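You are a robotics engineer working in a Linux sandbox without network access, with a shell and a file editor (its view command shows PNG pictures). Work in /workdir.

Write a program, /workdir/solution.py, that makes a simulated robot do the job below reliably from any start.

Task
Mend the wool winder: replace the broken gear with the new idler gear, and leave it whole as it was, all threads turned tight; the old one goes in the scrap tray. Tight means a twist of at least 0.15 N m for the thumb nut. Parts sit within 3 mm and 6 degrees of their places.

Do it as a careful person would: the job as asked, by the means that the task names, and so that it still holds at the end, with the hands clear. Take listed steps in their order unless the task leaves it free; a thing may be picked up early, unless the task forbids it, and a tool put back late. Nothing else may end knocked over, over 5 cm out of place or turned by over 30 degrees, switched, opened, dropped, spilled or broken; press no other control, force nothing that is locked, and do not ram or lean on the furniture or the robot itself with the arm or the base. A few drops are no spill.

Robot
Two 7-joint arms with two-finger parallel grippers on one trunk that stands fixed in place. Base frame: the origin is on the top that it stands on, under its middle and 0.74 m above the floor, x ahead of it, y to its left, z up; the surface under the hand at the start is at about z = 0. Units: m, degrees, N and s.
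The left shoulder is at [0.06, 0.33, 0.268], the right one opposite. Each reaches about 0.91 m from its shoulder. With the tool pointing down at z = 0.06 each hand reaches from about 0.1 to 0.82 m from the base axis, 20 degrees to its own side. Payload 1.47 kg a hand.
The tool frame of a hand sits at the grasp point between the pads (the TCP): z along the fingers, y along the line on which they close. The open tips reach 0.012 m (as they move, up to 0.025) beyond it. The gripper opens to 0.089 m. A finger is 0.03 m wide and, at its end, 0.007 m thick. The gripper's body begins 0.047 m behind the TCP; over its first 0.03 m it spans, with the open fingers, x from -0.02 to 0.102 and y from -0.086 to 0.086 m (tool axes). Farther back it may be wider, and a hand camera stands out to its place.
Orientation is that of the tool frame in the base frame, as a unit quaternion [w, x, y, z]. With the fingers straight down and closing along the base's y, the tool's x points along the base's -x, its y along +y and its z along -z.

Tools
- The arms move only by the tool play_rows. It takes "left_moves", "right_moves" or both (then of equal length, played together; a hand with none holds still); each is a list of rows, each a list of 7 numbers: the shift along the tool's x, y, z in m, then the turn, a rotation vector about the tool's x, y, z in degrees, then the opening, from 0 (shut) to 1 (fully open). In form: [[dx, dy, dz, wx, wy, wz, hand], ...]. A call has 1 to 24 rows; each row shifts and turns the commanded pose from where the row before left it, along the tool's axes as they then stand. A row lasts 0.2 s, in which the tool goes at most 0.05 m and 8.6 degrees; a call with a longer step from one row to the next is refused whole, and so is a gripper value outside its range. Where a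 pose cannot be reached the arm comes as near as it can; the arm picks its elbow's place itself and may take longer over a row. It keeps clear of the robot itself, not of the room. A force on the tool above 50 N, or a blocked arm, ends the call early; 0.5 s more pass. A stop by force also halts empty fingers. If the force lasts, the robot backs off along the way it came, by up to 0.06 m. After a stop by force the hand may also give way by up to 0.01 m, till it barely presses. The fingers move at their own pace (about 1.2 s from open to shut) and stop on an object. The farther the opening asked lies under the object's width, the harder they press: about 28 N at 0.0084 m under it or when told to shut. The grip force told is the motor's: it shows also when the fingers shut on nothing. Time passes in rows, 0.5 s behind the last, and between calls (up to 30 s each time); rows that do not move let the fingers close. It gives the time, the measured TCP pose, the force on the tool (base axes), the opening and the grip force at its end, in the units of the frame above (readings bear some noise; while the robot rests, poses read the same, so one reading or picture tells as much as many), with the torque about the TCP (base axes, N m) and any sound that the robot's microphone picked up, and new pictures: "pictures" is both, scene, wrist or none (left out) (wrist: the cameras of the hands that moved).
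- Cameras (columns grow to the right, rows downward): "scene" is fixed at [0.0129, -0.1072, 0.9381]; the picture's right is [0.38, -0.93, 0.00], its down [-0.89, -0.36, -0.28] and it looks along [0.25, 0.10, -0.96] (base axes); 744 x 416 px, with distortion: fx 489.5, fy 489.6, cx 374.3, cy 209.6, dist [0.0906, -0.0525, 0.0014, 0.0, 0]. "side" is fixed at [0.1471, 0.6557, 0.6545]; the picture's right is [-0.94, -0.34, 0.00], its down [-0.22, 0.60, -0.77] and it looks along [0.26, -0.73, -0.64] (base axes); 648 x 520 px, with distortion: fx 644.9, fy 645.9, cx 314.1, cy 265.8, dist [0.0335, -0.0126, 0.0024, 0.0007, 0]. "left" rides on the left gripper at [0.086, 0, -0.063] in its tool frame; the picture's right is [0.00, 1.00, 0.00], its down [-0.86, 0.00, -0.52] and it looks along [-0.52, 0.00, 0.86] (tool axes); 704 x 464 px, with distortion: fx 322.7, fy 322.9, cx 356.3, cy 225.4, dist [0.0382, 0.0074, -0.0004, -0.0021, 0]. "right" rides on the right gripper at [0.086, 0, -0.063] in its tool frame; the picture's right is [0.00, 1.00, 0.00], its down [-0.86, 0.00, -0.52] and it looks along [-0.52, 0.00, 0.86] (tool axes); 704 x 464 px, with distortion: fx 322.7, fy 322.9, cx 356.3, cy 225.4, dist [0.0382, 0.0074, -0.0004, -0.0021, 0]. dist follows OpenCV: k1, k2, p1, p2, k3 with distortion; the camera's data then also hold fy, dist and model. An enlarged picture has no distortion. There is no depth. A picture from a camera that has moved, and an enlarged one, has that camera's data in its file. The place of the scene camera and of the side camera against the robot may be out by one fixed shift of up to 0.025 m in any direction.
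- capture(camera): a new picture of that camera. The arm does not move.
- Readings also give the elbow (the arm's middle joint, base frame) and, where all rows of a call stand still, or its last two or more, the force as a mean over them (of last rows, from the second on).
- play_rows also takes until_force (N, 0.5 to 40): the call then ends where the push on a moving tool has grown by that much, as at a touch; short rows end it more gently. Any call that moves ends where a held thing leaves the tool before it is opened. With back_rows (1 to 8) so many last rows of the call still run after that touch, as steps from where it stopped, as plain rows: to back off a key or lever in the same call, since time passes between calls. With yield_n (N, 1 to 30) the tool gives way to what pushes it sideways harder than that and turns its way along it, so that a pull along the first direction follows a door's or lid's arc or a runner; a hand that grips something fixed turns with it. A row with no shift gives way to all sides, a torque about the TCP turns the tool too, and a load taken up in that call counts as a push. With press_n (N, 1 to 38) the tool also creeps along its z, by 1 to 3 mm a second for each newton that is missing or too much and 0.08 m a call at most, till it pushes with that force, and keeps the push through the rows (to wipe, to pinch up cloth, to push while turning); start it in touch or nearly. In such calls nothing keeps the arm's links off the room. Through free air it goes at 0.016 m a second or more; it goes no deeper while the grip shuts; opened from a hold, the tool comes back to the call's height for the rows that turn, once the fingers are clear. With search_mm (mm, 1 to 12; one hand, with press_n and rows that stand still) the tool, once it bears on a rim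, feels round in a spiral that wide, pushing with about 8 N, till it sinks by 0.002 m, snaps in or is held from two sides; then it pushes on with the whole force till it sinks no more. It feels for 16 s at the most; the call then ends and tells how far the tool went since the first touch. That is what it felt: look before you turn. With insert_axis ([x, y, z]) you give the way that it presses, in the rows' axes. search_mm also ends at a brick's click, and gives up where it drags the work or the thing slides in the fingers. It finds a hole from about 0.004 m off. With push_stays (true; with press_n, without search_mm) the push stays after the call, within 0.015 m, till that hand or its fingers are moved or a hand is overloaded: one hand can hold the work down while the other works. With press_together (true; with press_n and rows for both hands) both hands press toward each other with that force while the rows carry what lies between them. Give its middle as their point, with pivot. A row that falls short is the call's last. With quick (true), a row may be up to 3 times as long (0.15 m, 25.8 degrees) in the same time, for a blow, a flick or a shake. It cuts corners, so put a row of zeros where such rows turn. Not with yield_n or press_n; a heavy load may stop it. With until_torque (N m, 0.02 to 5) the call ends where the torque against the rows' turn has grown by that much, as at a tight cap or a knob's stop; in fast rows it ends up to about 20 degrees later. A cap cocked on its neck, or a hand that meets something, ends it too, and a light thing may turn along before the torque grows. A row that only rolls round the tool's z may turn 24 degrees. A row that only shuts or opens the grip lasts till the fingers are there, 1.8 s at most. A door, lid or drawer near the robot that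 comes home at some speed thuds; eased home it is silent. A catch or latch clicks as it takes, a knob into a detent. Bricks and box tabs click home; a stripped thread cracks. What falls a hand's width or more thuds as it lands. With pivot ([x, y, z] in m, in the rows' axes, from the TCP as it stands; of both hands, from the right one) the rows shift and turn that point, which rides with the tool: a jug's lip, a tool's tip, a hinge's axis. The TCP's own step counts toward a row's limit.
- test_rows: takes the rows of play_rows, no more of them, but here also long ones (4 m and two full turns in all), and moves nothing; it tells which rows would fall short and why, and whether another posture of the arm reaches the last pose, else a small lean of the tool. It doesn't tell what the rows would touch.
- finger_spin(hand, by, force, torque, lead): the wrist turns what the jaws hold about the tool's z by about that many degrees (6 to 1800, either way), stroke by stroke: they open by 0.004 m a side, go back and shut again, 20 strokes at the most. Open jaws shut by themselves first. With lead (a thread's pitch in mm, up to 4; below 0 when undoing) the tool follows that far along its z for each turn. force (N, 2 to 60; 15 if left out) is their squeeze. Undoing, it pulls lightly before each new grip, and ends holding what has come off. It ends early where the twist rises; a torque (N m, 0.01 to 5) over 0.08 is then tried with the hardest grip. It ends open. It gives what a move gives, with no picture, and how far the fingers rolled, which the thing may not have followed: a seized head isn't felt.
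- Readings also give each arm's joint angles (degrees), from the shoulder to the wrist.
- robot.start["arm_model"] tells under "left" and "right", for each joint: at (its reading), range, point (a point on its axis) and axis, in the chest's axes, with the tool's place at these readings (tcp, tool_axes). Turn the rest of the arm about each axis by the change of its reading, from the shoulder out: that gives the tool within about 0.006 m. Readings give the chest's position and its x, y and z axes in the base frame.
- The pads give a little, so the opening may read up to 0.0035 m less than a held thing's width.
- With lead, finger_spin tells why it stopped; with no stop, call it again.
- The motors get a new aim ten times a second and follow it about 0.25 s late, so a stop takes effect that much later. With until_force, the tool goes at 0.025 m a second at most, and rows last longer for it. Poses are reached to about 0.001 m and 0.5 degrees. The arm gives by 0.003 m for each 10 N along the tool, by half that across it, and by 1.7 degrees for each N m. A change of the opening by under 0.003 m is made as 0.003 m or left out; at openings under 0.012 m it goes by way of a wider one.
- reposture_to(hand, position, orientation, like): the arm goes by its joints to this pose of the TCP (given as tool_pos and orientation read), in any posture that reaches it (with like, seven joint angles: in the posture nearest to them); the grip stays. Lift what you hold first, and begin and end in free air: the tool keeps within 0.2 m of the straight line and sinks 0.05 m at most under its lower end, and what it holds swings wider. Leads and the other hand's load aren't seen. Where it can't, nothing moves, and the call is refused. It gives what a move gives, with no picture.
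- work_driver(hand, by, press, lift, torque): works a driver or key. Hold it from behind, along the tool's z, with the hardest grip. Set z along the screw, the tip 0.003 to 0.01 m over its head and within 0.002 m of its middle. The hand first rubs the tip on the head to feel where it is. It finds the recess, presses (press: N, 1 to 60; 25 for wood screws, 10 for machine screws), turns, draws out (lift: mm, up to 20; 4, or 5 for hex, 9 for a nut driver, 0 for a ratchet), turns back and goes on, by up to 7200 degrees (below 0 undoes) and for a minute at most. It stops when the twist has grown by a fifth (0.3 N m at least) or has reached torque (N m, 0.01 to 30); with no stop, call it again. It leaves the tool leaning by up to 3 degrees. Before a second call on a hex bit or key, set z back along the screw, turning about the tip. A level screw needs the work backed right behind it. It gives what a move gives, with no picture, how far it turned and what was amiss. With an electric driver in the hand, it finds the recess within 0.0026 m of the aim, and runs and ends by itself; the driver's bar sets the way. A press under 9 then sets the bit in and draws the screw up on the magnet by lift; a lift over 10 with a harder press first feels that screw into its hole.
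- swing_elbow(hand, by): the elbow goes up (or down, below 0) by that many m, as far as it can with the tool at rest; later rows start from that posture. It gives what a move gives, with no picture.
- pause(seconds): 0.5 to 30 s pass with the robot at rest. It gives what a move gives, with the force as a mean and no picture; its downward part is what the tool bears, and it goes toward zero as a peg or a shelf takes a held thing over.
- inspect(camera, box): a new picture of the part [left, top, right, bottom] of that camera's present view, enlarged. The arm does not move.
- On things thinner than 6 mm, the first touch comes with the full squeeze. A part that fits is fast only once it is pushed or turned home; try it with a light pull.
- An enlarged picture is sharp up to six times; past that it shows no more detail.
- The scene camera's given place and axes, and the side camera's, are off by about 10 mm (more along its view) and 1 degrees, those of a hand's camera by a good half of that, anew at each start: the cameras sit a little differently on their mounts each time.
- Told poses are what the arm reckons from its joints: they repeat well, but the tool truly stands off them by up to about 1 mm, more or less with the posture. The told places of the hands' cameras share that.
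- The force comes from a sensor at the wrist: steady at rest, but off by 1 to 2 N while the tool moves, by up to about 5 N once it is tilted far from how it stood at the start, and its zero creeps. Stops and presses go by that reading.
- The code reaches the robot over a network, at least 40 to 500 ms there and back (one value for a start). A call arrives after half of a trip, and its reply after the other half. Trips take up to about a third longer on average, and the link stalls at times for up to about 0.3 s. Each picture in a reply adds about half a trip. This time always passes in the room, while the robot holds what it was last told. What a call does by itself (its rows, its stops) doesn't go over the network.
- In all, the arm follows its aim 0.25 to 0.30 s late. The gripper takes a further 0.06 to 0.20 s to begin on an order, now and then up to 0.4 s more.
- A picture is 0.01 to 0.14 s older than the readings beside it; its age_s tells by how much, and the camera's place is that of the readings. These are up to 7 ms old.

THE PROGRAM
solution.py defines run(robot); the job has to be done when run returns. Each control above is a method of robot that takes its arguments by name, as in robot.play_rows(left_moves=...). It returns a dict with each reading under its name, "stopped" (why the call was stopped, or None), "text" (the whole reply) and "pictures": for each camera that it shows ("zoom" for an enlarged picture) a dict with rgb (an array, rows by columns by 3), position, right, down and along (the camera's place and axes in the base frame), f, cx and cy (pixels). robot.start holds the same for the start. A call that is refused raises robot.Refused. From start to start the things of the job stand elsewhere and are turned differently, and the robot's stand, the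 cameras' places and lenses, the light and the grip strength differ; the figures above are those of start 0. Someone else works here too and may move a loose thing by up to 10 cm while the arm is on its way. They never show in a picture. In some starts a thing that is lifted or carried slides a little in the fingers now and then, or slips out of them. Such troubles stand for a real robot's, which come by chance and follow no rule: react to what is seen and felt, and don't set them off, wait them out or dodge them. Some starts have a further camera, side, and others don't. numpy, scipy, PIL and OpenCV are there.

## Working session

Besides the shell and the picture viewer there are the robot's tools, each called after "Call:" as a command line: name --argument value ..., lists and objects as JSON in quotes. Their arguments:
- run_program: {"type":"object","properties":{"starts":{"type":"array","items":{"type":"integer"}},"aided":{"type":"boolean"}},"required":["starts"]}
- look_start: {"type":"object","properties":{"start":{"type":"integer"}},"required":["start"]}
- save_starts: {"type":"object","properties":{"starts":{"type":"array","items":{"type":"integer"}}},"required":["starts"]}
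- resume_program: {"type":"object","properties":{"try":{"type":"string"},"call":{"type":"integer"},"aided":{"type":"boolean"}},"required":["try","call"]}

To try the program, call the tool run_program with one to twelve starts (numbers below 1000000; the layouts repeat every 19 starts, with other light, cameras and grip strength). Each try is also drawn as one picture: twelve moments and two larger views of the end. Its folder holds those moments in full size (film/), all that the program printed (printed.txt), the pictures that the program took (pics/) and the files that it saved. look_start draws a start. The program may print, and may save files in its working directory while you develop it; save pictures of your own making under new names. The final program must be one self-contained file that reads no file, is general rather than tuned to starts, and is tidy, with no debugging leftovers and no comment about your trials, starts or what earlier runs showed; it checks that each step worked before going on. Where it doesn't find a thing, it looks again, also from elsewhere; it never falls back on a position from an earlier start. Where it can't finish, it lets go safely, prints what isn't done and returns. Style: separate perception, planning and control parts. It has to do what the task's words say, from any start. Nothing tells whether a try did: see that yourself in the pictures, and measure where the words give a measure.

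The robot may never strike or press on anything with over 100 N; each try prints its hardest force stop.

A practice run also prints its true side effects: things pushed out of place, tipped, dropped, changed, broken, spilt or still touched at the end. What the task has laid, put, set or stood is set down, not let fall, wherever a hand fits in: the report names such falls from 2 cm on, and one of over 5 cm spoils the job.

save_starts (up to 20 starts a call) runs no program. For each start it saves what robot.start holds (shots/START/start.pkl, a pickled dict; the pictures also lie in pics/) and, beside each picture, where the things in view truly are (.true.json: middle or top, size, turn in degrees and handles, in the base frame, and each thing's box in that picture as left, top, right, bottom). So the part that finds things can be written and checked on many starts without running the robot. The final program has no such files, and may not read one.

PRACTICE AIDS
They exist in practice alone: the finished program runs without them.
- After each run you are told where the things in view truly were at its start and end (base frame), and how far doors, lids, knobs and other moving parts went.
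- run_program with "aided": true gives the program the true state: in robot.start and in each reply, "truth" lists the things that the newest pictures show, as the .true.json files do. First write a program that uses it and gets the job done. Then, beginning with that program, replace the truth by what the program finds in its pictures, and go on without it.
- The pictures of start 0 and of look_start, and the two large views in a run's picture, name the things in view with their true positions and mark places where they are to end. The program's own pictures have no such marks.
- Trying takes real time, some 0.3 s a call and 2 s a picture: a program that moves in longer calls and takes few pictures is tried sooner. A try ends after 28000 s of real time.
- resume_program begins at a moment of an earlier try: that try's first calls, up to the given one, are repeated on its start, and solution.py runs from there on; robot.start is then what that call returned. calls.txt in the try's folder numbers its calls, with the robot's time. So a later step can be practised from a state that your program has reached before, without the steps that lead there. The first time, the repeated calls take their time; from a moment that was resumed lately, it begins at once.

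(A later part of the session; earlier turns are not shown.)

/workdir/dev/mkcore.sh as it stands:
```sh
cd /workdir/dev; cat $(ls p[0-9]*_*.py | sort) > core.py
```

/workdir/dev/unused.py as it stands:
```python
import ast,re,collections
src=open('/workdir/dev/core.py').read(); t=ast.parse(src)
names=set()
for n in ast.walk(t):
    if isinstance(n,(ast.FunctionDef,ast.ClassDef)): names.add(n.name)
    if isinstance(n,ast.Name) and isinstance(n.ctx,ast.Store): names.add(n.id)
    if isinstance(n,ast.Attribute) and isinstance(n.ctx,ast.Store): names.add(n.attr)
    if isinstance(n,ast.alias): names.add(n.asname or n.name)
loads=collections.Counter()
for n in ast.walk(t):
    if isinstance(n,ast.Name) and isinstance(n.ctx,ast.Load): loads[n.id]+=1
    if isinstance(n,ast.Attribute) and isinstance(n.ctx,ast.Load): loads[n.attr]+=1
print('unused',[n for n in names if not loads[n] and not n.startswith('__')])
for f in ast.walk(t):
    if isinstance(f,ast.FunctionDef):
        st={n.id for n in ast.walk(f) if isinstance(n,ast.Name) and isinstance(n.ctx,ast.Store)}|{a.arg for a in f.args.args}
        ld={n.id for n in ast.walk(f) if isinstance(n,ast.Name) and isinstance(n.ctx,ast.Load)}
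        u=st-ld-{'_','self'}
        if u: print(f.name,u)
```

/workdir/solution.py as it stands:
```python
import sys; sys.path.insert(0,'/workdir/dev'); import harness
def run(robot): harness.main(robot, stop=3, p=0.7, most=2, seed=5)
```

Call:
run_program --starts '[3033,3035,3043,3047]' --aided true

```text
start 3033: the program ran to its end; ended at 90 s after 62 calls; force stops 0; side effects: none; picture: runs/078_start3033/film.png
truly, at the start (base frame, m): drive gear middle [0.315, -0.005, 0.043], turned -90.0 degrees; idler gear middle [0.256, 0.12, 0.006], turned -175.0 degrees; bridge plate middle [0.315, -0.041, 0.036], turned -90.0 degrees; thumb nut middle [0.315, -0.053, 0.048], turned -90.0 degrees; crank middle [0.315, 0.008, 0.077], turned -90.0 degrees; winding cone middle [0.315, -0.093, 0.104], turned -90.0 degrees; broken gear middle [0.315, -0.053, 0.024], turned -90.0 degrees; dish top [0.328, -0.262, 0.004], turned -85.0 degrees; wool winder leaflet middle [0.532, -0.106, 0.133], turned -95.0 degrees; scrap tray middle [0.328, -0.262, 0.009], turned -85.0 degrees; finial middle [0.305, 0.29, 0.015], turned 180.0 degrees
truly, at the end (base frame, m): drive gear middle [0.315, -0.005, 0.043], turned -90.0 degrees; idler gear middle [0.256, 0.12, 0.006], turned -175.0 degrees; bridge plate middle [0.315, -0.041, 0.036], turned -90.0 degrees; thumb nut middle [0.315, -0.053, 0.048], turned -90.0 degrees; crank middle [0.21, 0.017, 0.019], turned -90.0 degrees; winding cone middle [0.138, -0.079, 0.048], turned -90.0 degrees; broken gear middle [0.315, -0.053, 0.024], turned -90.0 degrees; dish top [0.328, -0.262, 0.004], turned -85.0 degrees; scrap tray middle [0.328, -0.262, 0.009], turned -85.0 degrees; finial middle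 [0.305, 0.29, 0.015], turned 180.0 degrees; wool winder leaflet middle [0.532, -0.106, 0.133], turned -95.0 degrees; padded arm middle [0.222, 0.354, 0.007], turned -93.0 degrees; dress form foot middle [0.285, 0.55, 0.013], turned -90.0 degrees; bust section middle [0.358, 0.4, 0.04], turned -100.0 degrees; padded arm middle [0.223, 0.434, 0.007], turned -86.0 degrees; dress form leaflet middle [0.574, 0.55, 0.133], turned -90.0 degrees

start 3035: the program ran to its end; ended at 400 s after 157 calls; force stops 0; side effects: none; picture: runs/078_start3035/film.png
truly, at the start (base frame, m): drive gear middle [0.215, 0.095, 0.043], turned -90.0 degrees; spindle gear middle [0.215, 0.011, 0.042], turned -90.0 degrees; idler gear middle [0.124, 0.026, 0.006], turned 90.0 degrees; bridge plate middle [0.215, 0.059, 0.036], turned -90.0 degrees; thumb nut middle [0.215, 0.047, 0.048], turned -90.0 degrees; crank middle [0.215, 0.108, 0.077], turned -90.0 degrees; winding cone middle [0.215, 0.007, 0.104], turned -90.0 degrees; broken gear middle [0.215, 0.047, 0.024], turned -90.0 degrees; dish top [0.226, -0.226, 0.004], turned -75.0 degrees; wool winder leaflet middle [0.426, 0.068, 0.133], turned -83.0 degrees; scrap tray middle [0.226, -0.226, 0.009], turned -75.0 degrees; finial middle [0.205, 0.39, 0.015], turned 180.0 degrees; bust section middle [0.258, 0.5, 0.04], turned -100.0 degrees
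truly, at the end (base frame, m): drive gear middle [0.215, 0.095, 0.043], turned -90.0 degrees; spindle gear middle [0.215, 0.011, 0.042], turned -90.0 degrees; idler gear middle [0.124, 0.026, 0.006], turned 90.0 degrees; bridge plate middle [0.215, 0.059, 0.036], turned -90.0 degrees; thumb nut middle [0.215, 0.047, 0.048], turned -90.0 degrees; crank middle [0.344, -0.292, 0.019], turned -135.0 degrees; winding cone middle [0.35, -0.407, 0.02], turned -141.0 degrees; broken gear middle [0.215, 0.047, 0.024], turned -90.0 degrees; dish top [0.226, -0.227, 0.004], turned -75.0 degrees; scrap tray middle [0.226, -0.227, 0.009], turned -75.0 degrees; bust section middle [0.258, 0.5, 0.04], turned -100.0 degrees; wool winder leaflet middle [0.426, 0.068, 0.133], turned -83.0 degrees; dress form leaflet middle [0.474, 0.65, 0.133], turned -90.0 degrees; padded arm middle [0.124, 0.534, 0.007], turned -86.0 degrees; dress form foot middle [0.185, 0.65, 0.013], turned -90.0 degrees
#45 Setback: the cone slipped out of the fingers.
#117 Setback: the cone slipped out of the fingers.

start 3043: the program ran to its end; ended at 157 s after 85 calls; force stops 0; side effects: none; picture: runs/078_start3043/film.png
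truly, at the start (base frame, m): drive gear middle [0.265, -0.055, 0.043], turned -90.0 degrees; spindle gear middle [0.265, -0.139, 0.042], turned -90.0 degrees; idler gear middle [0.212, 0.091, 0.006], turned 32.0 degrees; bridge plate middle [0.265, -0.091, 0.036], turned -90.0 degrees; thumb nut middle [0.265, -0.103, 0.048], turned -90.0 degrees; crank middle [0.265, -0.042, 0.077], turned -90.0 degrees; winding cone middle [0.265, -0.143, 0.104], turned -90.0 degrees; broken gear middle [0.265, -0.103, 0.024], turned -90.0 degrees; dish top [0.234, -0.363, 0.004], turned -89.0 degrees; wool winder leaflet middle [0.456, 0.0, 0.133], turned -80.0 degrees; scrap tray middle [0.234, -0.363, 0.009], turned -89.0 degrees
truly, at the end (base frame, m): drive gear middle [0.265, -0.055, 0.043], turned -90.0 degrees; spindle gear middle [0.265, -0.139, 0.042], turned -90.0 degrees; idler gear middle [0.212, 0.091, 0.006], turned 32.0 degrees; bridge plate middle [0.265, -0.091, 0.036], turned -90.0 degrees; thumb nut middle [0.265, -0.103, 0.048], turned -90.0 degrees; crank middle [0.127, -0.126, 0.01], turned 77.0 degrees; winding cone middle [0.389, -0.281, 0.048], turned -180.0 degrees; broken gear middle [0.265, -0.103, 0.024], turned -90.0 degrees; dish top [0.234, -0.363, 0.004], turned -89.0 degrees; scrap tray middle [0.234, -0.363, 0.009], turned -89.0 degrees; wool winder leaflet middle [0.456, 0.0, 0.133], turned -80.0 degrees; finial middle [0.255, 0.24, 0.015], turned 180.0 degrees; square pole middle [0.295, 0.75, 0.12], turned -90.0 degrees; dress form foot middle [0.235, 0.5, 0.013], turned -90.0 degrees; hip section middle [0.285, 0.64, 0.023], turned -78.0 degrees; dress form leaflet middle [0.524, 0.5, 0.133], turned -90.0 degrees
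#59 Setback: the crank slipped out of the fingers.

start 3047: the program ran to its end; ended at 272 s after 131 calls; force stops 0; side effects: none; picture: runs/078_start3047/film.png
truly, at the start (base frame, m): drive gear middle [0.315, 0.045, 0.043], turned -90.0 degrees; spindle gear middle [0.315, -0.039, 0.042], turned -90.0 degrees; idler gear middle [0.286, 0.208, 0.006], turned -130.0 degrees; bridge plate middle [0.315, 0.009, 0.036], turned -90.0 degrees; thumb nut middle [0.315, -0.003, 0.048], turned -90.0 degrees; crank middle [0.315, 0.058, 0.077], turned -90.0 degrees; winding cone middle [0.315, -0.043, 0.104], turned -90.0 degrees; broken gear middle [0.315, -0.003, 0.024], turned -90.0 degrees; dish top [0.258, -0.268, 0.004], turned -85.0 degrees; wool winder leaflet middle [0.526, -0.048, 0.133], turned -93.0 degrees; scrap tray middle [0.258, -0.268, 0.009], turned -85.0 degrees; finial middle [0.305, 0.34, 0.015], turned 180.0 degrees; bust section middle [0.358, 0.45, 0.04], turned -100.0 degrees; padded arm middle [0.222, 0.404, 0.007], turned -93.0 degrees
truly, at the end (base frame, m): drive gear middle [0.315, 0.045, 0.043], turned -91.0 degrees; spindle gear middle [0.315, -0.039, 0.042], turned -90.0 degrees; idler gear middle [0.286, 0.208, 0.006], turned -130.0 degrees; bridge plate middle [0.315, 0.009, 0.036], turned -90.0 degrees; thumb nut middle [0.315, -0.003, 0.048], turned -90.0 degrees; crank middle [0.066, -0.016, 0.01], turned 145.0 degrees; winding cone middle [0.192, -0.125, 0.048], turned -62.0 degrees; broken gear middle [0.315, -0.003, 0.024], turned -90.0 degrees; dish top [0.258, -0.268, 0.004], turned -85.0 degrees; bust section middle [0.358, 0.45, 0.04], turned -100.0 degrees; padded arm middle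 [0.224, 0.484, 0.007], turned -86.0 degrees; dress form foot middle [0.285, 0.6, 0.013], turned -90.0 degrees; padded arm middle [0.222, 0.404, 0.007], turned -93.0 degrees; finial middle [0.305, 0.34, 0.015], turned 180.0 degrees; dress form leaflet middle [0.574, 0.6, 0.133], turned -90.0 degrees; hip section middle [0.335, 0.74, 0.023], turned -78.0 degrees
#58 Setback: the crank slipped out of the fingers.
#81 Setback: no hand can get at the crank.
#87 Setback: no hand can get at the crank.
#91 Setback: no hand can get at the crank.
#96 Setback: no hand can get at the crank.
#122 Setback: no hand can get at the crank.
#127 Setback: no hand can get at the crank.
GAVE UP at take off the crank
```

```bash
cd /workdir; cp dev/sol072.py solution.py; grep -n "STRESS" -A75 runs/078_start3047/log.txt | grep -v "reaches test_rows every\|raise_elbow" | cut -c1-200 | sed 's/lay_aside\/take\///' | head -70
```

```text
88:    STRESS DROP crank row 2 of 6
89-#58 98s lay_aside/set_down/approach/travel/go r (209.20 4.00 67.20 | 0.1 -0.2 -79.1) F [0.3 0.2 0.5] Tz -0.010 w 0.0/23 j3 19 j7 -36
90-PRINT Setback: the crank slipped out of the fingers.
91-#59 say capture scene 
92-#60 say capture right 
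93-    TRUTH [('idler gear', [0.286, 0.208, 0.006], -130.0, 0), ('bridge plate', [0.315, 0.009, 0.036], -90.0, 0), ('thumb nut', [0.315, -0.003, 0.048], -90.0, 0), ('crank', [0.066, -0.016, 0.01], 145
94-#61 103s back_off/let_go r (209.90 4.40 127.80 | 0.1 -0.1 -79.1) F [0.  0.3 0.1] Tz -0.010 w 0.0/22 j3 19 j7 -39
95-    rank 46 of 54 ('r (227.27 5.61 362.63 | 0.0 22.0 -174.0) pen 0.0 str 0.0', '') 0.0s
97-#63 109s locate/find/overlook/approach/travel/go r (226.40 6.10 362.30 | 0.1 21.8 -173.8) F [ 0.2  0.1 -0.1] Tz -0.010 w 88.9/0 j3 37 j7 50
99-#65 locate/find/overlook/look capture right 
100-    cand crank [(61, -1, -22), (69, -1, -38), (459, -176, -68)] 1.5s
101-#66 locate/find/spot/identify/look inspect right [293, 274, 419, 357]
102-    rec crank OK (70.10 7.31 20.88 | 84.2 18.8 -37.5) d [  9.13   9.07  20.88  78.05 -33.71 -19.82] score 0.68 n 90 tint 0.74 fits 71 2.6s mid [ 69.13 -16.08  18.37] TRUE [ 66. -16.  10.] yaw 145.
103-#67 locate/confirm/look inspect right [356, 247, 474, 324]
104-    rec cone OK (138.02 -75.00 0.60 | -0.1 -0.0 90.0) d [-1.76 -0.47  0.6   0.01 -0.08  0.65] score 0.75 n 564 tint 0.82 fits 1 0.1s mid [137.95 -78.64  49.36] TRUE [138. -78.  48.] yaw -90.0 tilt
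105-    rank 0 of 0 0.0s
106-    rank 380 of 668 ('r (138.57 -74.77 68.46 | -2.3 -0.0 -82.8) pen 0.2 str 0.0', (-1, 0)) 0.2s
108-#69 125s pick_up/pick_up/approach/travel/go r (141.00 -74.70 128.40 | -2.3 -0.3 -82.9) F [0.  0.2 0.2] Tz 0.000 w 50.8/0 j3 -17 j7 -18
109-#70 pick_up/pick_up/confirm/look inspect right [213, 123, 508, 318]
110-    rec cone OK (139.48 -74.17 0.57 | 0.1 0.0 89.4) d [ 1.65  0.95  0.57 -0.04  0.09 -0.65] score 0.81 n 532 tint 0.84 fits 1 0.1s mid [139.51 -77.76  49.34] TRUE [138. -78.  48.] yaw -90.0 tilt 0
111-#71 130s pick_up/pick_up/grasp/come_down/go r (141.40 -73.50 68.40 | -2.3 0.5 -83.5) F [0.3 0.5 0.3] Tz 0.000 w 50.8/0 j3 -19 j7 -20
112-#72 pick_up/pick_up/grasp/between_fingers/look inspect right [107, 135, 606, 464]
113-    rec cone OK (139.84 -73.96 0.47 | 0.1 -0.0 89.3) d [ 0.34  0.47  0.47  0.04  0.1  -0.05] score 0.85 n 515 tint 0.80 fits 1 0.1s mid [139.88 -77.62  49.23] TRUE [138. -78.  48.] yaw -90.0 tilt 
114-#73 132s pick_up/pick_up/grasp/close_on/set_opening r (141.40 -73.50 68.60 | -2.2 0.5 -83.5) F [0.2 0.3 0.5] Tz 0.000 w 35.3/28 j3 -19 j7 -20
115-#74 133s pick_up/pick_up/grasp/lift r (141.40 -73.80 83.50 | -2.2 0.5 -83.5) F [ 0.   0.2 -0.7] Tz -0.010 w 35.3/28 j3 -18 j7 -19
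116-    rank 768 of 960 ('r (174.71 -97.72 68.63 | -2.2 0.5 -83.5) pen 1.0 str 0.2', '') 0.2s
118-#76 137s pick_up/set_down/approach/travel/go r (174.30 -97.90 108.60 | -2.2 0.5 -83.5) F [-0.1  0.1 -0.2] Tz -0.010 w 35.3/28 j3 -22 j7 -24
119-#77 139s pick_up/set_down/lower r (174.40 -97.20 80.40 | -2.3 0.5 -83.5) F [ 0.4  0.1 -0.1] Tz -0.010 w 35.3/28 j3 -23 j7 -25
120-#78 142s pick_up/set_down/lower/feel_down r (174.20 -97.10 68.40 | -2.2 0.5 -83.5) F [0.1 0.  0.6] Tz -0.010 w 35.3/28 j3 -24 j7 -25 TOUCH
121-#79 144s pick_up/set_down/lower/let_go r (174.30 -97.10 68.40 | -2.2 0.5 -83.5) F [0.4 0.2 0. ] Tz -0.010 w 44.1/0 j3 -24 j7 -25
122-#80 147s pick_up/set_down/lower/let_go r (176.20 -97.50 128.30 | -2.2 0.5 -83.5) F [0.  0.3 0.3] Tz -0.010 w 44.1/0 j3 -20 j7 -25
123-#81 pick_up/set_down/confirm/look inspect right [215, 127, 508, 320]
124-    rec cone OK (175.81 -97.49 0.41 | 0.1 0.1 88.6) d [ 1.77  0.88  0.41 -0.05  0.09 -0.75] score 0.82 n 530 tint 0.82 fits 1 0.1s mid [ 175.8  -101.07   49.17] TRUE [ 174. -102.   48.] yaw -91.0 
125-    rank 0 of 0 0.0s
126-PRINT Setback: no hand can get at the crank.
127-#82 151s back_off/let_go r (178.40 -97.30 188.30 | -2.2 0.5 -83.5) F [0.2 0.4 0. ] Tz -0.010 w 44.1/0 j3 -18 j7 -24
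128-    rank 16 of 54 ('r (128.61 -28.61 356.24 | -0.0 36.0 -31.4) pen 2.4 str 0.1', '') 0.0s
130-#84 157s locate/find/overlook/approach/travel/go r (129.20 -27.90 356.00 | -0.2 36.0 -31.3) F [0.  0.6 0.3] Tz 0.040 w 88.9/0 j3 -38 j7 -71
132-#86 locate/find/overlook/look capture right 
133-    cand crank [(85, -10, -112), (85, -16, 135), (157, -124, 105), (195, -89, 165)] 1.5s
134-#87 locate/find/spot/identify/look inspect right [285, 202, 402, 280]
135-    rec crank OK (66.51 7.32 1.81 | 93.7 -11.0 -35.4) d [-20.07  15.23   1.81  19.2  -99.69  66.64] score 0.73 n 79 tint 0.35 fits 25 0.8s mid [ 66.41 -16.19   3.17] TRUE [ 66. -16.  10.] yaw 145.
136-    rank 0 of 4 0.0s
137-PRINT Setback: no hand can get at the crank.
138-    rank 16 of 54 ('r (136.47 18.39 356.24 | -0.0 36.0 8.8) pen 1.4 str 0.4', '') 0.0s
140-#89 168s locate/find/overlook/approach/travel/go r (136.80 18.40 356.00 | 0.0 36.0 8.6) F [0.2 0.5 0.3] Tz 0.030 w 88.9/0 j3 -27 j7 -126
141-#90 locate/find/overlook/look capture right 
142-    cand crank [(85, -17, 135), (62, 0, -30), (176, -83, -150), (197, -94, 150)] 1.6s
143-#91 locate/find/spot/identify/look inspect right [286, 186, 411, 268]
144-    rec crank OK (65.96 5.58 -0.21 | 86.4 16.2 -35.9) d [-19.78  13.23  -0.21  37.28 -81.98  48.85] score 0.78 n 93 tint 0.41 fits 41 1.3s mid [ 65.52 -17.81  -2.82] TRUE [ 66. -16.  10.] yaw 145.
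145-    rank 0 of 0 0.0s
146-PRINT Setback: no hand can get at the crank.
147-    rank 16 of 54 ('r (159.14 59.88 347.47 | 0.0 8.0 -151.1) pen 1.4 str 0.0', '') 0.0s
149-#93 182s locate/find/overlook/approach/travel/go r (158.60 59.40 356.00 | 0.3 8.0 -151.3) F [0.  0.1 0. ] Tz 0.000 w 88.9/0 j3 28 j7 42
150-#94 183s locate/find/overlook/approach/travel/go r (158.70 59.30 347.40 | 0.2 8.0 -151.2) F [0.3 0.2 0. ] Tz 0.000 w 88.9/0 j3 28 j7 42
151-#95 locate/find/overlook/look capture right 
152-    cand crank [(63, -2, -30), (83, -14, 150), (83, -16, 150), (178, -85, -158)] 1.7s
153-#96 locate/find/spot/identify/look inspect right [315, 189, 432, 266]
154-    rec crank OK (66.71 6.52 12.48 | 90.1 7.0 -35.8) d [  4.89   7.78  12.48  75.47 -49.34  -4.15] score 0.74 n 83 tint 0.77 fits 41 1.3s mid [ 66.35 -16.96  10.79] TRUE [ 66. -16.  10.] yaw 145.0
155-    rank 0 of 0 0.0s
156-PRINT Setback: no hand can get at the crank.
157-    rank 16 of 54 ('r (126.88 -29.18 356.24 | 0.0 36.0 -31.1) pen 2.4 str 0.1', '') 0.0s
159-#98 196s locate/find/overlook/approach/travel/go r (127.20 -29.10 356.00 | 0.4 36.2 -30.9) F [-0.1  1.1  0.4] Tz 0.070 w 88.9/0 j3 -19 j7 -90
160-#99 198s locate/find/overlook/approach/travel/go r (127.30 -29.00 356.20 | 0.2 36.1 -30.8) F [0.  1.2 0.4] Tz 0.090 w 88.9/0 j3 -19 j7 -90
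161-#100 locate/find/overlook/look capture right 
162-    cand crank [(84, -10, -112), (165, -85, -128)] 1.6s
163-#101 locate/find/spot/identify/look inspect right [285, 203, 403, 280]
--
180:    STRESS DROP cone row 4 of 6
181-#113 229s pick_up/set_down/approach/travel/go r (186.20 -109.50 108.60 | -2.4 -0.1 -84.3) F [-0.2  0.4  0.1] Tz -0.010 w 30.8/28 j3 6 j7 -42
```

View /workdir/runs/078_start3047/film.png

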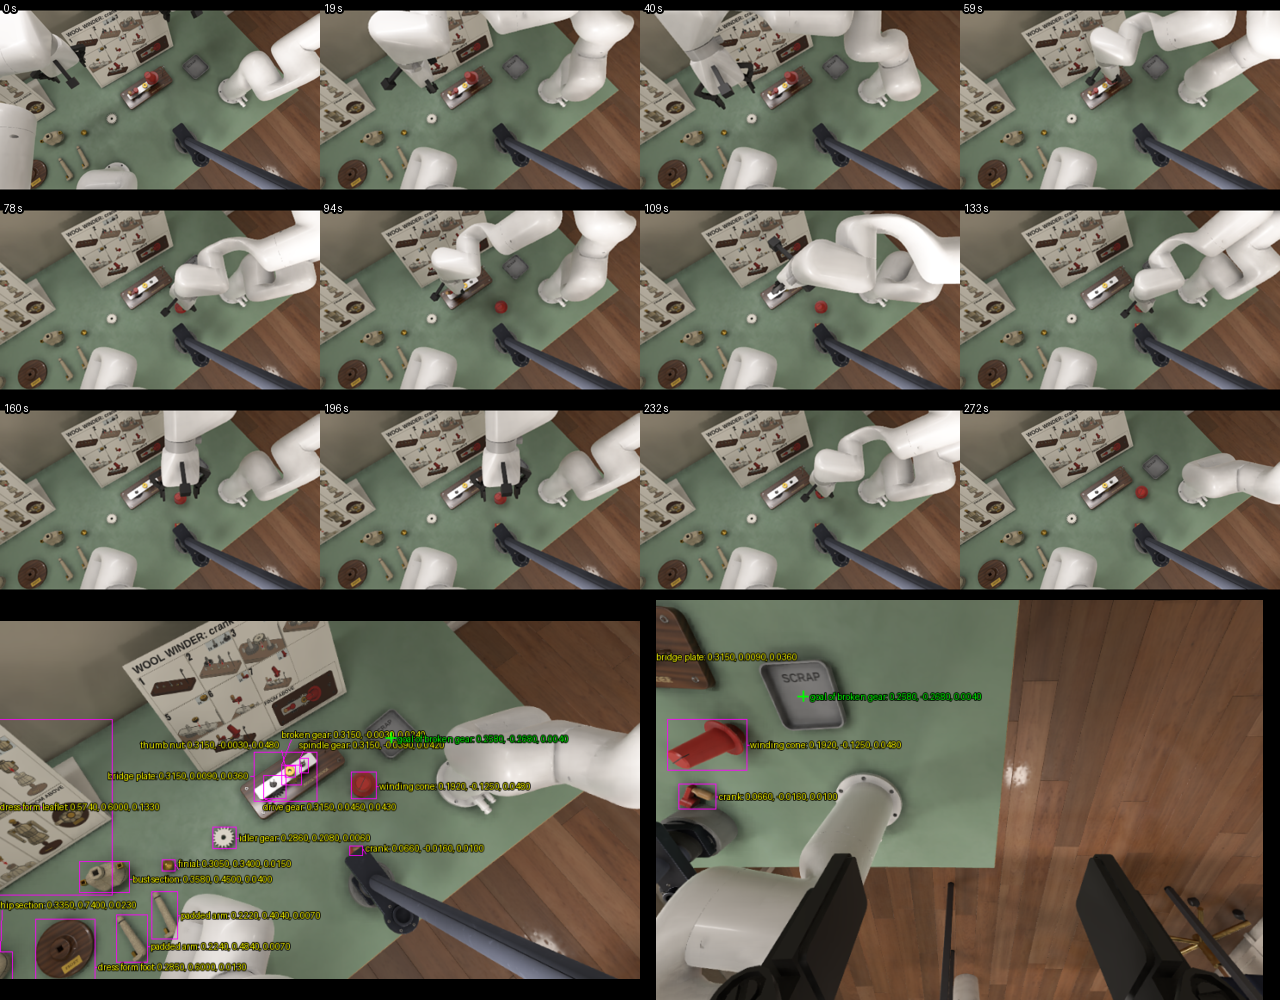

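```bash
cd /workdir; grep -h "blocked\|stopped in\|out of reach" runs/078_start30{35,43}/log.txt | grep -v "raise_elbow\|test_rows" | cut -c1-220 | head; echo ---; grep -h "lower/feel_down" runs/078_start30{35,43}/log.txt | cut -c1-170 | sed 's/lay_aside\///'; sh dev/mkcore.sh; python3 dev/unused.py; cp dev/core.py solution.py; cp dev/core.py dev/sol079.py; diff dev/sol072.py solution.py
```

```text
---
#139 362s set_down/lower/feel_down r (353.10 -404.30 49.60 | 0.7 12.9 -123.6) F [0.2 0.3 0.2] Tz 0.010 w 36.4/28 j3 -45 j7 -84 TOUCH
#153 394s set_down/lower/feel_down r (334.10 -302.90 27.60 | 0.1 0.2 -123.8) F [0.1 0.4 0.3] Tz 0.020 w 21.6/28 j3 -20 j7 -44 TOUCH
#45 76s set_down/lower/feel_down r (394.00 -282.20 69.00 | -2.7 -0.2 -173.0) F [-0.1  0.   0. ] Tz -0.020 w 35.3/28 j3 16 j7 -7 TOUCH
#81 150s set_down/lower/feel_down r (124.20 -123.70 26.90 | -5.1 -0.4 -14.0) F [-0.4  0.4  0.4] Tz -0.010 w 48.4/28 j3 -33 j7 -76 TOUCH
unused ['run', '_']
edges {'eye'}
edges {'eye'}
scan {'merit'}
378a379
> FOREARM = Shape(Lathe([(135, -300), (135, -180)]))     # its end lies somewhere in here, as the last joint turns
1239c1240
<     """Those of the choices that leave the gripper room, the best first."""
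---
>     """Those of the choices that leave the gripper room, the best first; a steep lean needs room for the forearm too."""
1244a1246,1247
>             if slant(choice.pose) > 40:
>                 cost += 8 * (headroom(charts[-1][0], carry(choice.pose, FOREARM.skin)) < 0)
```

Call:
run_program --starts '[2101,2102,2104,2106,2108,2109,2111,2112,2113,2115,2117,2119]'

```text
start 2101: the program ran to its end; ended at 623 s after 323 calls; force stops 0; side effects: none; picture: runs/079_start2101/film.png
truly, at the start (base frame, m): drive gear middle [0.365, 0.145, 0.043], turned -90.0 degrees; spindle gear middle [0.365, 0.061, 0.042], turned -90.0 degrees; idler gear middle [0.222, 0.164, 0.006], turned -121.0 degrees; bridge plate middle [0.365, 0.109, 0.036], turned -90.0 degrees; thumb nut middle [0.365, 0.097, 0.048], turned -90.0 degrees; crank middle [0.365, 0.158, 0.077], turned -90.0 degrees; winding cone middle [0.365, 0.057, 0.104], turned -90.0 degrees; broken gear middle [0.365, 0.097, 0.024], turned -90.0 degrees; dish top [0.251, -0.128, 0.004], turned -72.0 degrees; wool winder leaflet middle [0.518, 0.164, 0.133], turned -87.0 degrees; scrap tray middle [0.251, -0.128, 0.009], turned -72.0 degrees; finial middle [0.355, 0.44, 0.015], turned 180.0 degrees
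truly, at the end (base frame, m): drive gear middle [0.365, 0.145, 0.043], turned -91.0 degrees; spindle gear middle [0.365, 0.061, 0.042], turned -91.0 degrees; idler gear middle [0.365, 0.097, 0.024], turned -10.0 degrees; bridge plate middle [0.365, 0.108, 0.036], turned -90.0 degrees; thumb nut middle [0.365, 0.097, 0.047], turned 7.0 degrees; crank middle [0.365, 0.158, 0.077], turned -91.0 degrees; winding cone middle [0.365, 0.057, 0.104], turned -90.0 degrees; broken gear middle [0.251, -0.129, 0.01], turned -120.0 degrees; dish top [0.251, -0.128, 0.004], turned -72.0 degrees; padded arm middle [0.272, 0.504, 0.007], turned -93.0 degrees; bust section middle [0.408, 0.55, 0.04], turned -100.0 degrees; padded arm middle [0.274, 0.584, 0.007], turned -86.0 degrees; finial middle [0.355, 0.44, 0.015], turned 180.0 degrees; dress form foot middle [0.335, 0.7, 0.013], turned -90.0 degrees
Setback: the new gear was moved.
The winder is mended, and the broken gear is in the scrap tray.

start 2102: the program ran to its end; ended at 641 s after 309 calls; force stops 0; side effects: none; picture: runs/079_start2102/film.png
truly, at the start (base frame, m): drive gear middle [0.315, -0.005, 0.043], turned -90.0 degrees; idler gear middle [0.256, 0.12, 0.006], turned -175.0 degrees; bridge plate middle [0.315, -0.041, 0.036], turned -90.0 degrees; thumb nut middle [0.315, -0.053, 0.048], turned -90.0 degrees; crank middle [0.315, 0.008, 0.077], turned -90.0 degrees; winding cone middle [0.315, -0.093, 0.104], turned -90.0 degrees; broken gear middle [0.315, -0.053, 0.024], turned -90.0 degrees; dish top [0.328, -0.262, 0.004], turned -85.0 degrees; wool winder leaflet middle [0.532, -0.106, 0.133], turned -95.0 degrees; scrap tray middle [0.328, -0.262, 0.009],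 turned -85.0 degrees; finial middle [0.305, 0.29, 0.015], turned 180.0 degrees
truly, at the end (base frame, m): drive gear middle [0.315, -0.005, 0.043], turned -91.0 degrees; spindle gear middle [0.315, -0.089, 0.042], turned -90.0 degrees; idler gear middle [0.315, -0.053, 0.024], turned -150.0 degrees; bridge plate middle [0.316, -0.041, 0.036], turned -90.0 degrees; thumb nut middle [0.315, -0.053, 0.047], turned 63.0 degrees; crank middle [0.315, 0.008, 0.077], turned -90.0 degrees; winding cone middle [0.315, -0.093, 0.104], turned -90.0 degrees; broken gear middle [0.329, -0.262, 0.01], turned -136.0 degrees; dish top [0.328, -0.262, 0.004], turned -85.0 degrees; dress form foot middle [0.285, 0.55, 0.013], turned -90.0 degrees; bust section middle [0.358, 0.4, 0.04], turned -100.0 degrees; padded arm middle [0.223, 0.434, 0.007], turned -86.0 degrees; hip section middle [0.335, 0.69, 0.023], turned -78.0 degrees; waist section middle [0.215, 0.68, 0.013], turned -105.0 degrees; square pole middle [0.345, 0.8, 0.12], turned -90.0 degrees; padded arm middle [0.222, 0.354, 0.007], turned -93.0 degrees
The winder is mended, and the broken gear is in the scrap tray.

start 2104: the program ran to its end; ended at 686 s after 330 calls; force stops 0; side effects: none; picture: runs/079_start2104/film.png
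truly, at the start (base frame, m): drive gear middle [0.215, 0.095, 0.043], turned -90.0 degrees; idler gear middle [0.124, 0.026, 0.006], turned 90.0 degrees; bridge plate middle [0.215, 0.059, 0.036], turned -90.0 degrees; thumb nut middle [0.215, 0.047, 0.048], turned -90.0 degrees; crank middle [0.215, 0.109, 0.077], turned -90.0 degrees; winding cone middle [0.215, 0.007, 0.104], turned -90.0 degrees; broken gear middle [0.215, 0.047, 0.024], turned -90.0 degrees; dish top [0.227, -0.226, 0.004], turned -75.0 degrees; wool winder leaflet middle [0.426, 0.068, 0.133], turned -83.0 degrees; scrap tray middle [0.227, -0.226, 0.009], turned -75.0 degrees
truly, at the end (base frame, m): drive gear middle [0.215, 0.095, 0.043], turned -91.0 degrees; idler gear middle [0.215, 0.047, 0.024], turned -70.0 degrees; bridge plate middle [0.215, 0.06, 0.036], turned -90.0 degrees; thumb nut middle [0.215, 0.047, 0.047], turned -13.0 degrees; crank middle [0.215, 0.109, 0.077], turned -91.0 degrees; winding cone middle [0.215, 0.007, 0.104], turned -90.0 degrees; broken gear middle [0.228, -0.226, 0.01], turned -120.0 degrees; dish top [0.227, -0.226, 0.004], turned -75.0 degrees; bust section middle [0.258, 0.5, 0.04], turned -100.0 degrees; dress form leaflet middle [0.474, 0.65, 0.133], turned -90.0 degrees
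The winder is mended, and the broken gear is in the scrap tray.

start 2106: the program ran to its end; ended at 737 s after 393 calls; force stops 0; side effects: none; picture: runs/079_start2106/film.png
truly, at the start (base frame, m): drive gear middle [0.365, 0.045, 0.043], turned -90.0 degrees; idler gear middle [0.087, 0.125, 0.006], turned -125.0 degrees; bridge plate middle [0.365, 0.009, 0.036], turned -90.0 degrees; thumb nut middle [0.365, -0.003, 0.048], turned -90.0 degrees; crank middle [0.365, 0.058, 0.077], turned -90.0 degrees; winding cone middle [0.365, -0.043, 0.104], turned -90.0 degrees; broken gear middle [0.365, -0.003, 0.024], turned -90.0 degrees; dish top [0.269, -0.151, 0.004], turned -76.0 degrees; scrap tray middle [0.269, -0.151, 0.009], turned -76.0 degrees; wool winder leaflet middle [0.565, -0.085, 0.133], turned -100.0 degrees; finial middle [0.355, 0.34, 0.015], turned 180.0 degrees
truly, at the end (base frame, m): drive gear middle [0.365, 0.045, 0.043], turned -91.0 degrees; spindle gear middle [0.365, -0.039, 0.042], turned -90.0 degrees; idler gear middle [0.365, -0.003, 0.024], turned -50.0 degrees; bridge plate middle [0.365, 0.009, 0.036], turned -90.0 degrees; thumb nut middle [0.365, -0.003, 0.047], turned -50.0 degrees; crank middle [0.365, 0.058, 0.077], turned -91.0 degrees; winding cone middle [0.365, -0.043, 0.104], turned -90.0 degrees; broken gear middle [0.27, -0.151, 0.01], turned -120.0 degrees; dish top [0.269, -0.151, 0.004], turned -76.0 degrees; padded arm middle [0.274, 0.484, 0.007], turned -86.0 degrees; bust section middle [0.408, 0.45, 0.04], turned -100.0 degrees; dress form foot middle [0.335, 0.6, 0.013], turned -90.0 degrees; padded arm middle [0.272, 0.404, 0.007], turned -93.0 degrees; finial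 middle [0.355, 0.34, 0.015], turned 180.0 degrees; waist section middle [0.265, 0.73, 0.013], turned -105.0 degrees
The winder is mended, and the broken gear is in the scrap tray.

start 2108: the program ran to its end; ended at 754 s after 336 calls; force stops 0; side effects: none; picture: runs/079_start2108/film.png
truly, at the start (base frame, m): drive gear middle [0.365, 0.045, 0.043], turned -90.0 degrees; spindle gear middle [0.365, -0.039, 0.042], turned -90.0 degrees; idler gear middle [0.243, 0.202, 0.006], turned 37.0 degrees; bridge plate middle [0.365, 0.009, 0.036], turned -90.0 degrees; thumb nut middle [0.365, -0.003, 0.048], turned -90.0 degrees; crank middle [0.365, 0.058, 0.077], turned -90.0 degrees; winding cone middle [0.365, -0.043, 0.104], turned -90.0 degrees; broken gear middle [0.365, -0.003, 0.024], turned -90.0 degrees; dish top [0.248, -0.189, 0.004], turned -75.0 degrees; wool winder leaflet middle [0.537, -0.086, 0.133], turned -87.0 degrees; scrap tray middle [0.248, -0.189, 0.009], turned -75.0 degrees; finial middle [0.355, 0.34, 0.015], turned 180.0 degrees
truly, at the end (base frame, m): drive gear middle [0.365, 0.045, 0.043], turned -91.0 degrees; spindle gear middle [0.365, -0.039, 0.042], turned -90.0 degrees; idler gear middle [0.365, -0.003, 0.024], turned 70.0 degrees; bridge plate middle [0.365, 0.01, 0.036], turned -90.0 degrees; thumb nut middle [0.365, -0.003, 0.047], turned 167.0 degrees; crank middle [0.365, 0.059, 0.077], turned -91.0 degrees; winding cone middle [0.365, -0.043, 0.104], turned -90.0 degrees; broken gear middle [0.249, -0.189, 0.01], turned -120.0 degrees; dish top [0.248, -0.189, 0.004], turned -75.0 degrees; padded arm middle [0.274, 0.484, 0.007], turned -86.0 degrees; bust section middle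 [0.408, 0.45, 0.04], turned -100.0 degrees; dress form foot middle [0.335, 0.6, 0.013], turned -90.0 degrees; padded arm middle [0.272, 0.404, 0.007], turned -93.0 degrees; finial middle [0.355, 0.34, 0.015], turned 180.0 degrees; waist section middle [0.265, 0.73, 0.013], turned -105.0 degrees
Setback: the thumb nut slipped out of the fingers.
Setback: the thumb nut has moved.
The winder is mended, and the broken gear is in the scrap tray.

start 2109: the program ran to its end; ended at 681 s after 312 calls; force stops 0; side effects: none; picture: runs/079_start2109/film.png
truly, at the start (base frame, m): drive gear middle [0.365, 0.045, 0.043], turned -90.0 degrees; spindle gear middle [0.365, -0.039, 0.042], turned -90.0 degrees; idler gear middle [0.249, 0.238, 0.006], turned 18.0 degrees; bridge plate middle [0.365, 0.009, 0.036], turned -90.0 degrees; thumb nut middle [0.365, -0.003, 0.048], turned -90.0 degrees; crank middle [0.365, 0.059, 0.077], turned -90.0 degrees; winding cone middle [0.365, -0.043, 0.104], turned -90.0 degrees; broken gear middle [0.365, -0.003, 0.024], turned -90.0 degrees; dish top [0.225, -0.19, 0.004], turned -75.0 degrees; wool winder leaflet middle [0.567, 0.053, 0.133], turned -104.0 degrees; scrap tray middle [0.225, -0.19, 0.009], turned -75.0 degrees; finial middle [0.355, 0.34, 0.015], turned -180.0 degrees
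truly, at the end (base frame, m): drive gear middle [0.365, 0.045, 0.043], turned -91.0 degrees; spindle gear middle [0.365, -0.039, 0.042], turned -90.0 degrees; idler gear middle [0.365, -0.003, 0.024], turned 30.0 degrees; bridge plate middle [0.365, 0.009, 0.036], turned -90.0 degrees; thumb nut middle [0.365, -0.003, 0.047], turned -32.0 degrees; crank middle [0.365, 0.058, 0.077], turned -90.0 degrees; winding cone middle [0.365, -0.043, 0.104], turned -90.0 degrees; broken gear middle [0.226, -0.19, 0.01], turned -120.0 degrees; dish top [0.225, -0.19, 0.004], turned -75.0 degrees; padded arm middle [0.273, 0.484, 0.007], turned -86.0 degrees; bust section middle [0.408, 0.45, 0.04], turned -100.0 degrees; dress form foot middle [0.335, 0.6, 0.013], turned -90.0 degrees; padded arm middle [0.272, 0.404, 0.007], turned -93.0 degrees; finial middle [0.355, 0.34, 0.015], turned -180.0 degrees; waist section middle [0.265, 0.73, 0.013], turned -105.0 degrees
The winder is mended, and the broken gear is in the scrap tray.

start 2111: the program ran to its end; ended at 741 s after 343 calls; force stops 0; side effects: none; picture: runs/079_start2111/film.png
truly, at the start (base frame, m): drive gear middle [0.365, -0.005, 0.043], turned -90.0 degrees; idler gear middle [0.441, 0.041, 0.006], turned -99.0 degrees; bridge plate middle [0.365, -0.041, 0.036], turned -90.0 degrees; thumb nut middle [0.365, -0.053, 0.048], turned -90.0 degrees; crank middle [0.365, 0.008, 0.077], turned -90.0 degrees; winding cone middle [0.365, -0.093, 0.104], turned -90.0 degrees; broken gear middle [0.365, -0.053, 0.024], turned -90.0 degrees; dish top [0.37, -0.308, 0.004], turned -58.0 degrees; scrap tray middle [0.37, -0.308, 0.009], turned -58.0 degrees; wool winder leaflet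 middle [0.617, -0.079, 0.133], turned -94.0 degrees; finial middle [0.355, 0.29, 0.015], turned 180.0 degrees
truly, at the end (base frame, m): drive gear middle [0.365, -0.005, 0.043], turned -90.0 degrees; idler gear middle [0.365, -0.053, 0.024], turned 170.0 degrees; bridge plate middle [0.365, -0.042, 0.036], turned -90.0 degrees; thumb nut middle [0.365, -0.053, 0.047], turned 68.0 degrees; crank middle [0.365, 0.008, 0.077], turned -91.0 degrees; winding cone middle [0.365, -0.093, 0.104], turned -90.0 degrees; broken gear middle [0.371, -0.308, 0.01], turned 165.0 degrees; dish top [0.37, -0.308, 0.004], turned -58.0 degrees; dress form foot middle [0.335, 0.55, 0.013], turned -90.0 degrees; padded arm middle [0.273, 0.434, 0.007], turned -86.0 degrees; bust section middle [0.408, 0.4, 0.04], turned -100.0 degrees; padded arm middle [0.272, 0.354, 0.007], turned -93.0 degrees
Setback: the crank slipped out of the fingers.
Setback: the crank slipped out of the fingers.
The winder is mended, and the broken gear is in the scrap tray.

start 2112: the program ran to its end; ended at 649 s after 312 calls; force stops 0; side effects: none; picture: runs/079_start2112/film.png
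truly, at the start (base frame, m): drive gear middle [0.265, -0.055, 0.043], turned -90.0 degrees; spindle gear middle [0.265, -0.139, 0.042], turned -90.0 degrees; idler gear middle [0.212, 0.091, 0.006], turned 32.0 degrees; bridge plate middle [0.265, -0.091, 0.036], turned -90.0 degrees; thumb nut middle [0.265, -0.103, 0.048], turned -90.0 degrees; crank middle [0.265, -0.042, 0.077], turned -90.0 degrees; winding cone middle [0.265, -0.143, 0.104], turned -90.0 degrees; broken gear middle [0.265, -0.103, 0.024], turned -90.0 degrees; dish top [0.234, -0.363, 0.004], turned -89.0 degrees; wool winder leaflet middle [0.456, 0.0, 0.133], turned -80.0 degrees; scrap tray middle [0.234, -0.363, 0.009], turned -89.0 degrees; finial middle [0.255, 0.24, 0.015], turned 180.0 degrees
truly, at the end (base frame, m): drive gear middle [0.265, -0.055, 0.043], turned -90.0 degrees; spindle gear middle [0.265, -0.139, 0.042], turned -90.0 degrees; idler gear middle [0.265, -0.103, 0.024], turned 50.0 degrees; bridge plate middle [0.265, -0.091, 0.036], turned -90.0 degrees; thumb nut middle [0.265, -0.103, 0.047], turned 134.0 degrees; crank middle [0.265, -0.042, 0.077], turned -91.0 degrees; winding cone middle [0.265, -0.143, 0.104], turned -90.0 degrees; broken gear middle [0.234, -0.365, 0.01], turned 180.0 degrees; dish top [0.234, -0.363, 0.004], turned -89.0 degrees; dress form foot middle [0.235, 0.5, 0.013], turned -90.0 degrees; dress form leaflet middle [0.524, 0.5, 0.133], turned -90.0 degrees; bust section middle [0.308, 0.35, 0.04], turned -100.0 degrees; scrap tray middle [0.234, -0.363, 0.009], turned -89.0 degrees; padded arm middle [0.173, 0.384, 0.007], turned -86.0 degrees
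The winder is mended, and the broken gear is in the scrap tray.

start 2113: the program ran to its end; ended at 737 s after 396 calls; force stops 0; side effects: none; picture: runs/079_start2113/film.png
truly, at the start (base frame, m): drive gear middle [0.265, -0.055, 0.043], turned -90.0 degrees; idler gear middle [0.07, 0.084, 0.006], turned 139.0 degrees; bridge plate middle [0.265, -0.091, 0.036], turned -90.0 degrees; thumb nut middle [0.265, -0.103, 0.048], turned -90.0 degrees; crank middle [0.265, -0.041, 0.077], turned -90.0 degrees; winding cone middle [0.265, -0.143, 0.104], turned -90.0 degrees; broken gear middle [0.265, -0.103, 0.024], turned -90.0 degrees; dish top [0.201, -0.347, 0.004], turned -56.0 degrees; wool winder leaflet middle [0.468, -0.05, 0.133], turned -102.0 degrees; scrap tray middle [0.201, -0.347, 0.009], turned -56.0 degrees
truly, at the end (base frame, m): drive gear middle [0.265, -0.055, 0.043], turned -90.0 degrees; spindle gear middle [0.265, -0.138, 0.042], turned -90.0 degrees; idler gear middle [0.265, -0.103, 0.024], turned -110.0 degrees; bridge plate middle [0.265, -0.091, 0.036], turned -90.0 degrees; thumb nut middle [0.265, -0.103, 0.047], turned 79.0 degrees; crank middle [0.265, -0.041, 0.077], turned -90.0 degrees; winding cone middle [0.265, -0.143, 0.104], turned -90.0 degrees; broken gear middle [0.199, -0.346, 0.01], turned 179.0 degrees; dish top [0.201, -0.347, 0.004], turned -56.0 degrees; square pole middle [0.295, 0.75, 0.12], turned -90.0 degrees; dress form foot middle [0.235, 0.5, 0.013], turned -90.0 degrees; hip section middle [0.285, 0.64, 0.023], turned -78.0 degrees; dress form leaflet middle [0.524, 0.5, 0.133], turned -90.0 degrees; bust section middle [0.308, 0.35, 0.04], turned -100.0 degrees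; waist section middle [0.165, 0.63, 0.013], turned -105.0 degrees; padded arm middle [0.173, 0.384, 0.007], turned -86.0 degrees
Setback: the new gear was moved.
Setback: the right hand was stopped: stopped in row 6 (left hand): the arm was blocked (arm near the other arm); the commanded pose is now the measured one.
The winder is mended, and the broken gear is in the scrap tray.

start 2115: the program ran to its end; ended at 770 s after 334 calls; force stops 0; side effects: none; picture: runs/079_start2115/film.png
truly, at the start (base frame, m): drive gear middle [0.315, -0.005, 0.043], turned -90.0 degrees; idler gear middle [0.191, 0.174, 0.006], turned -99.0 degrees; bridge plate middle [0.315, -0.041, 0.036], turned -90.0 degrees; thumb nut middle [0.315, -0.053, 0.048], turned -90.0 degrees; crank middle [0.315, 0.008, 0.077], turned -90.0 degrees; winding cone middle [0.315, -0.093, 0.104], turned -90.0 degrees; broken gear middle [0.315, -0.053, 0.024], turned -90.0 degrees; dish top [0.178, -0.152, 0.004], turned -53.0 degrees; wool winder leaflet middle [0.531, 0.003, 0.133], turned -82.0 degrees; finial middle [0.305, 0.29, 0.015], turned 180.0 degrees; scrap tray middle [0.178, -0.152, 0.009], turned -53.0 degrees; bust section middle [0.358, 0.4, 0.04], turned -100.0 degrees; padded arm middle [0.222, 0.354, 0.007], turned -93.0 degrees
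truly, at the end (base frame, m): drive gear middle [0.315, -0.005, 0.043], turned -90.0 degrees; idler gear middle [0.315, -0.053, 0.024], turned -70.0 degrees; bridge plate middle [0.316, -0.042, 0.036], turned -90.0 degrees; thumb nut middle [0.315, -0.053, 0.047], turned -4.0 degrees; crank middle [0.315, 0.008, 0.077], turned -90.0 degrees; winding cone middle [0.315, -0.093, 0.104], turned -90.0 degrees; broken gear middle [0.175, -0.153, 0.01], turned -150.0 degrees; dish top [0.178, -0.152, 0.004], turned -53.0 degrees; dress form foot middle [0.285, 0.55, 0.013], turned -90.0 degrees; bust section middle [0.358, 0.4, 0.04], turned -100.0 degrees; padded arm middle [0.223, 0.434, 0.007], turned -86.0 degrees; waist section middle [0.215, 0.68, 0.013], turned -105.0 degrees; padded arm middle [0.222, 0.354, 0.007], turned -93.0 degrees; dress form leaflet middle [0.574, 0.55, 0.133], turned -90.0 degrees
Setback: the new gear slipped out of the fingers.
The winder is mended, and the broken gear is in the scrap tray.

start 2117: the program ran to its end; ended at 882 s after 425 calls; force stops 0; side effects: none; picture: runs/079_start2117/film.png
truly, at the start (base frame, m): drive gear middle [0.315, 0.095, 0.043], turned -90.0 degrees; spindle gear middle [0.315, 0.011, 0.042], turned -90.0 degrees; idler gear middle [0.068, 0.189, 0.006], turned 30.0 degrees; bridge plate middle [0.315, 0.059, 0.036], turned -90.0 degrees; thumb nut middle [0.315, 0.047, 0.048], turned -90.0 degrees; crank middle [0.315, 0.108, 0.077], turned -90.0 degrees; winding cone middle [0.315, 0.007, 0.104], turned -90.0 degrees; broken gear middle [0.315, 0.047, 0.024], turned -90.0 degrees; dish top [0.238, -0.181, 0.004], turned -86.0 degrees; wool winder leaflet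 middle [0.487, 0.084, 0.133], turned -90.0 degrees; finial middle [0.305, 0.39, 0.015], turned 180.0 degrees; bust section middle [0.358, 0.5, 0.04], turned -100.0 degrees; padded arm middle [0.222, 0.454, 0.007], turned -93.0 degrees; scrap tray middle [0.238, -0.181, 0.009], turned -86.0 degrees; padded arm middle [0.224, 0.534, 0.007], turned -86.0 degrees
truly, at the end (base frame, m): drive gear middle [0.315, 0.095, 0.043], turned -90.0 degrees; spindle gear middle [0.315, 0.011, 0.042], turned -86.0 degrees; idler gear middle [0.315, 0.047, 0.024], turned 149.0 degrees; bridge plate middle [0.315, 0.058, 0.036], turned -90.0 degrees; thumb nut middle [0.315, 0.047, 0.047], turned 83.0 degrees; crank middle [0.315, 0.108, 0.077], turned -91.0 degrees; winding cone middle [0.315, 0.007, 0.104], turned -90.0 degrees; broken gear middle [0.238, -0.18, 0.01], turned -120.0 degrees; dish top [0.238, -0.181, 0.004], turned -86.0 degrees; bust section middle [0.358, 0.5, 0.04], turned -100.0 degrees; padded arm middle [0.224, 0.534, 0.007], turned -86.0 degrees; padded arm middle [0.222, 0.454, 0.007], turned -93.0 degrees; finial middle [0.305, 0.39, 0.015], turned 180.0 degrees; dress form foot middle [0.285, 0.65, 0.013], turned -90.0 degrees
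Setback: the bridge plate slipped out of the fingers.
Setback: the bridge plate can't be got hold of.
The winder is mended, and the broken gear is in the scrap tray.

start 2119: the program ran to its end; ended at 777 s after 325 calls; force stops 0; side effects: none; picture: runs/079_start2119/film.png
truly, at the start (base frame, m): drive gear middle [0.365, -0.005, 0.043], turned -90.0 degrees; spindle gear middle [0.365, -0.089, 0.042], turned -90.0 degrees; idler gear middle [0.423, 0.091, 0.006], turned -148.0 degrees; bridge plate middle [0.365, -0.041, 0.036], turned -90.0 degrees; thumb nut middle [0.365, -0.053, 0.048], turned -90.0 degrees; crank middle [0.365, 0.008, 0.077], turned -90.0 degrees; winding cone middle [0.365, -0.093, 0.104], turned -90.0 degrees; broken gear middle [0.365, -0.053, 0.024], turned -90.0 degrees; dish top [0.228, -0.204, 0.004], turned -59.0 degrees; wool winder leaflet middle [0.6, -0.07, 0.133], turned -93.0 degrees; finial middle [0.355, 0.29, 0.015], turned 180.0 degrees; scrap tray middle [0.228, -0.204, 0.009], turned -59.0 degrees; padded arm middle [0.272, 0.354, 0.007], turned -93.0 degrees; bust section middle [0.408, 0.4, 0.04], turned -100.0 degrees
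truly, at the end (base frame, m): drive gear middle [0.365, -0.005, 0.043], turned -91.0 degrees; spindle gear middle [0.365, -0.089, 0.042], turned -91.0 degrees; idler gear middle [0.365, -0.053, 0.024], turned -130.0 degrees; bridge plate middle [0.365, -0.04, 0.036], turned -90.0 degrees; thumb nut middle [0.365, -0.053, 0.047], turned 56.0 degrees; crank middle [0.365, 0.009, 0.077], turned -91.0 degrees; winding cone middle [0.365, -0.093, 0.104], turned -91.0 degrees; broken gear middle [0.227, -0.204, 0.01], turned -105.0 degrees; dish top [0.228, -0.204, 0.004], turned -59.0 degrees; dress form foot middle [0.335, 0.55, 0.013], turned -90.0 degrees; padded arm middle [0.273, 0.434, 0.007], turned -86.0 degrees; bust section middle [0.408, 0.4, 0.04], turned -100.0 degrees; padded arm middle [0.272, 0.354, 0.007], turned -93.0 degrees
Setback: the thumb nut slipped out of the fingers.
The winder is mended, and the broken gear is in the scrap tray.
```

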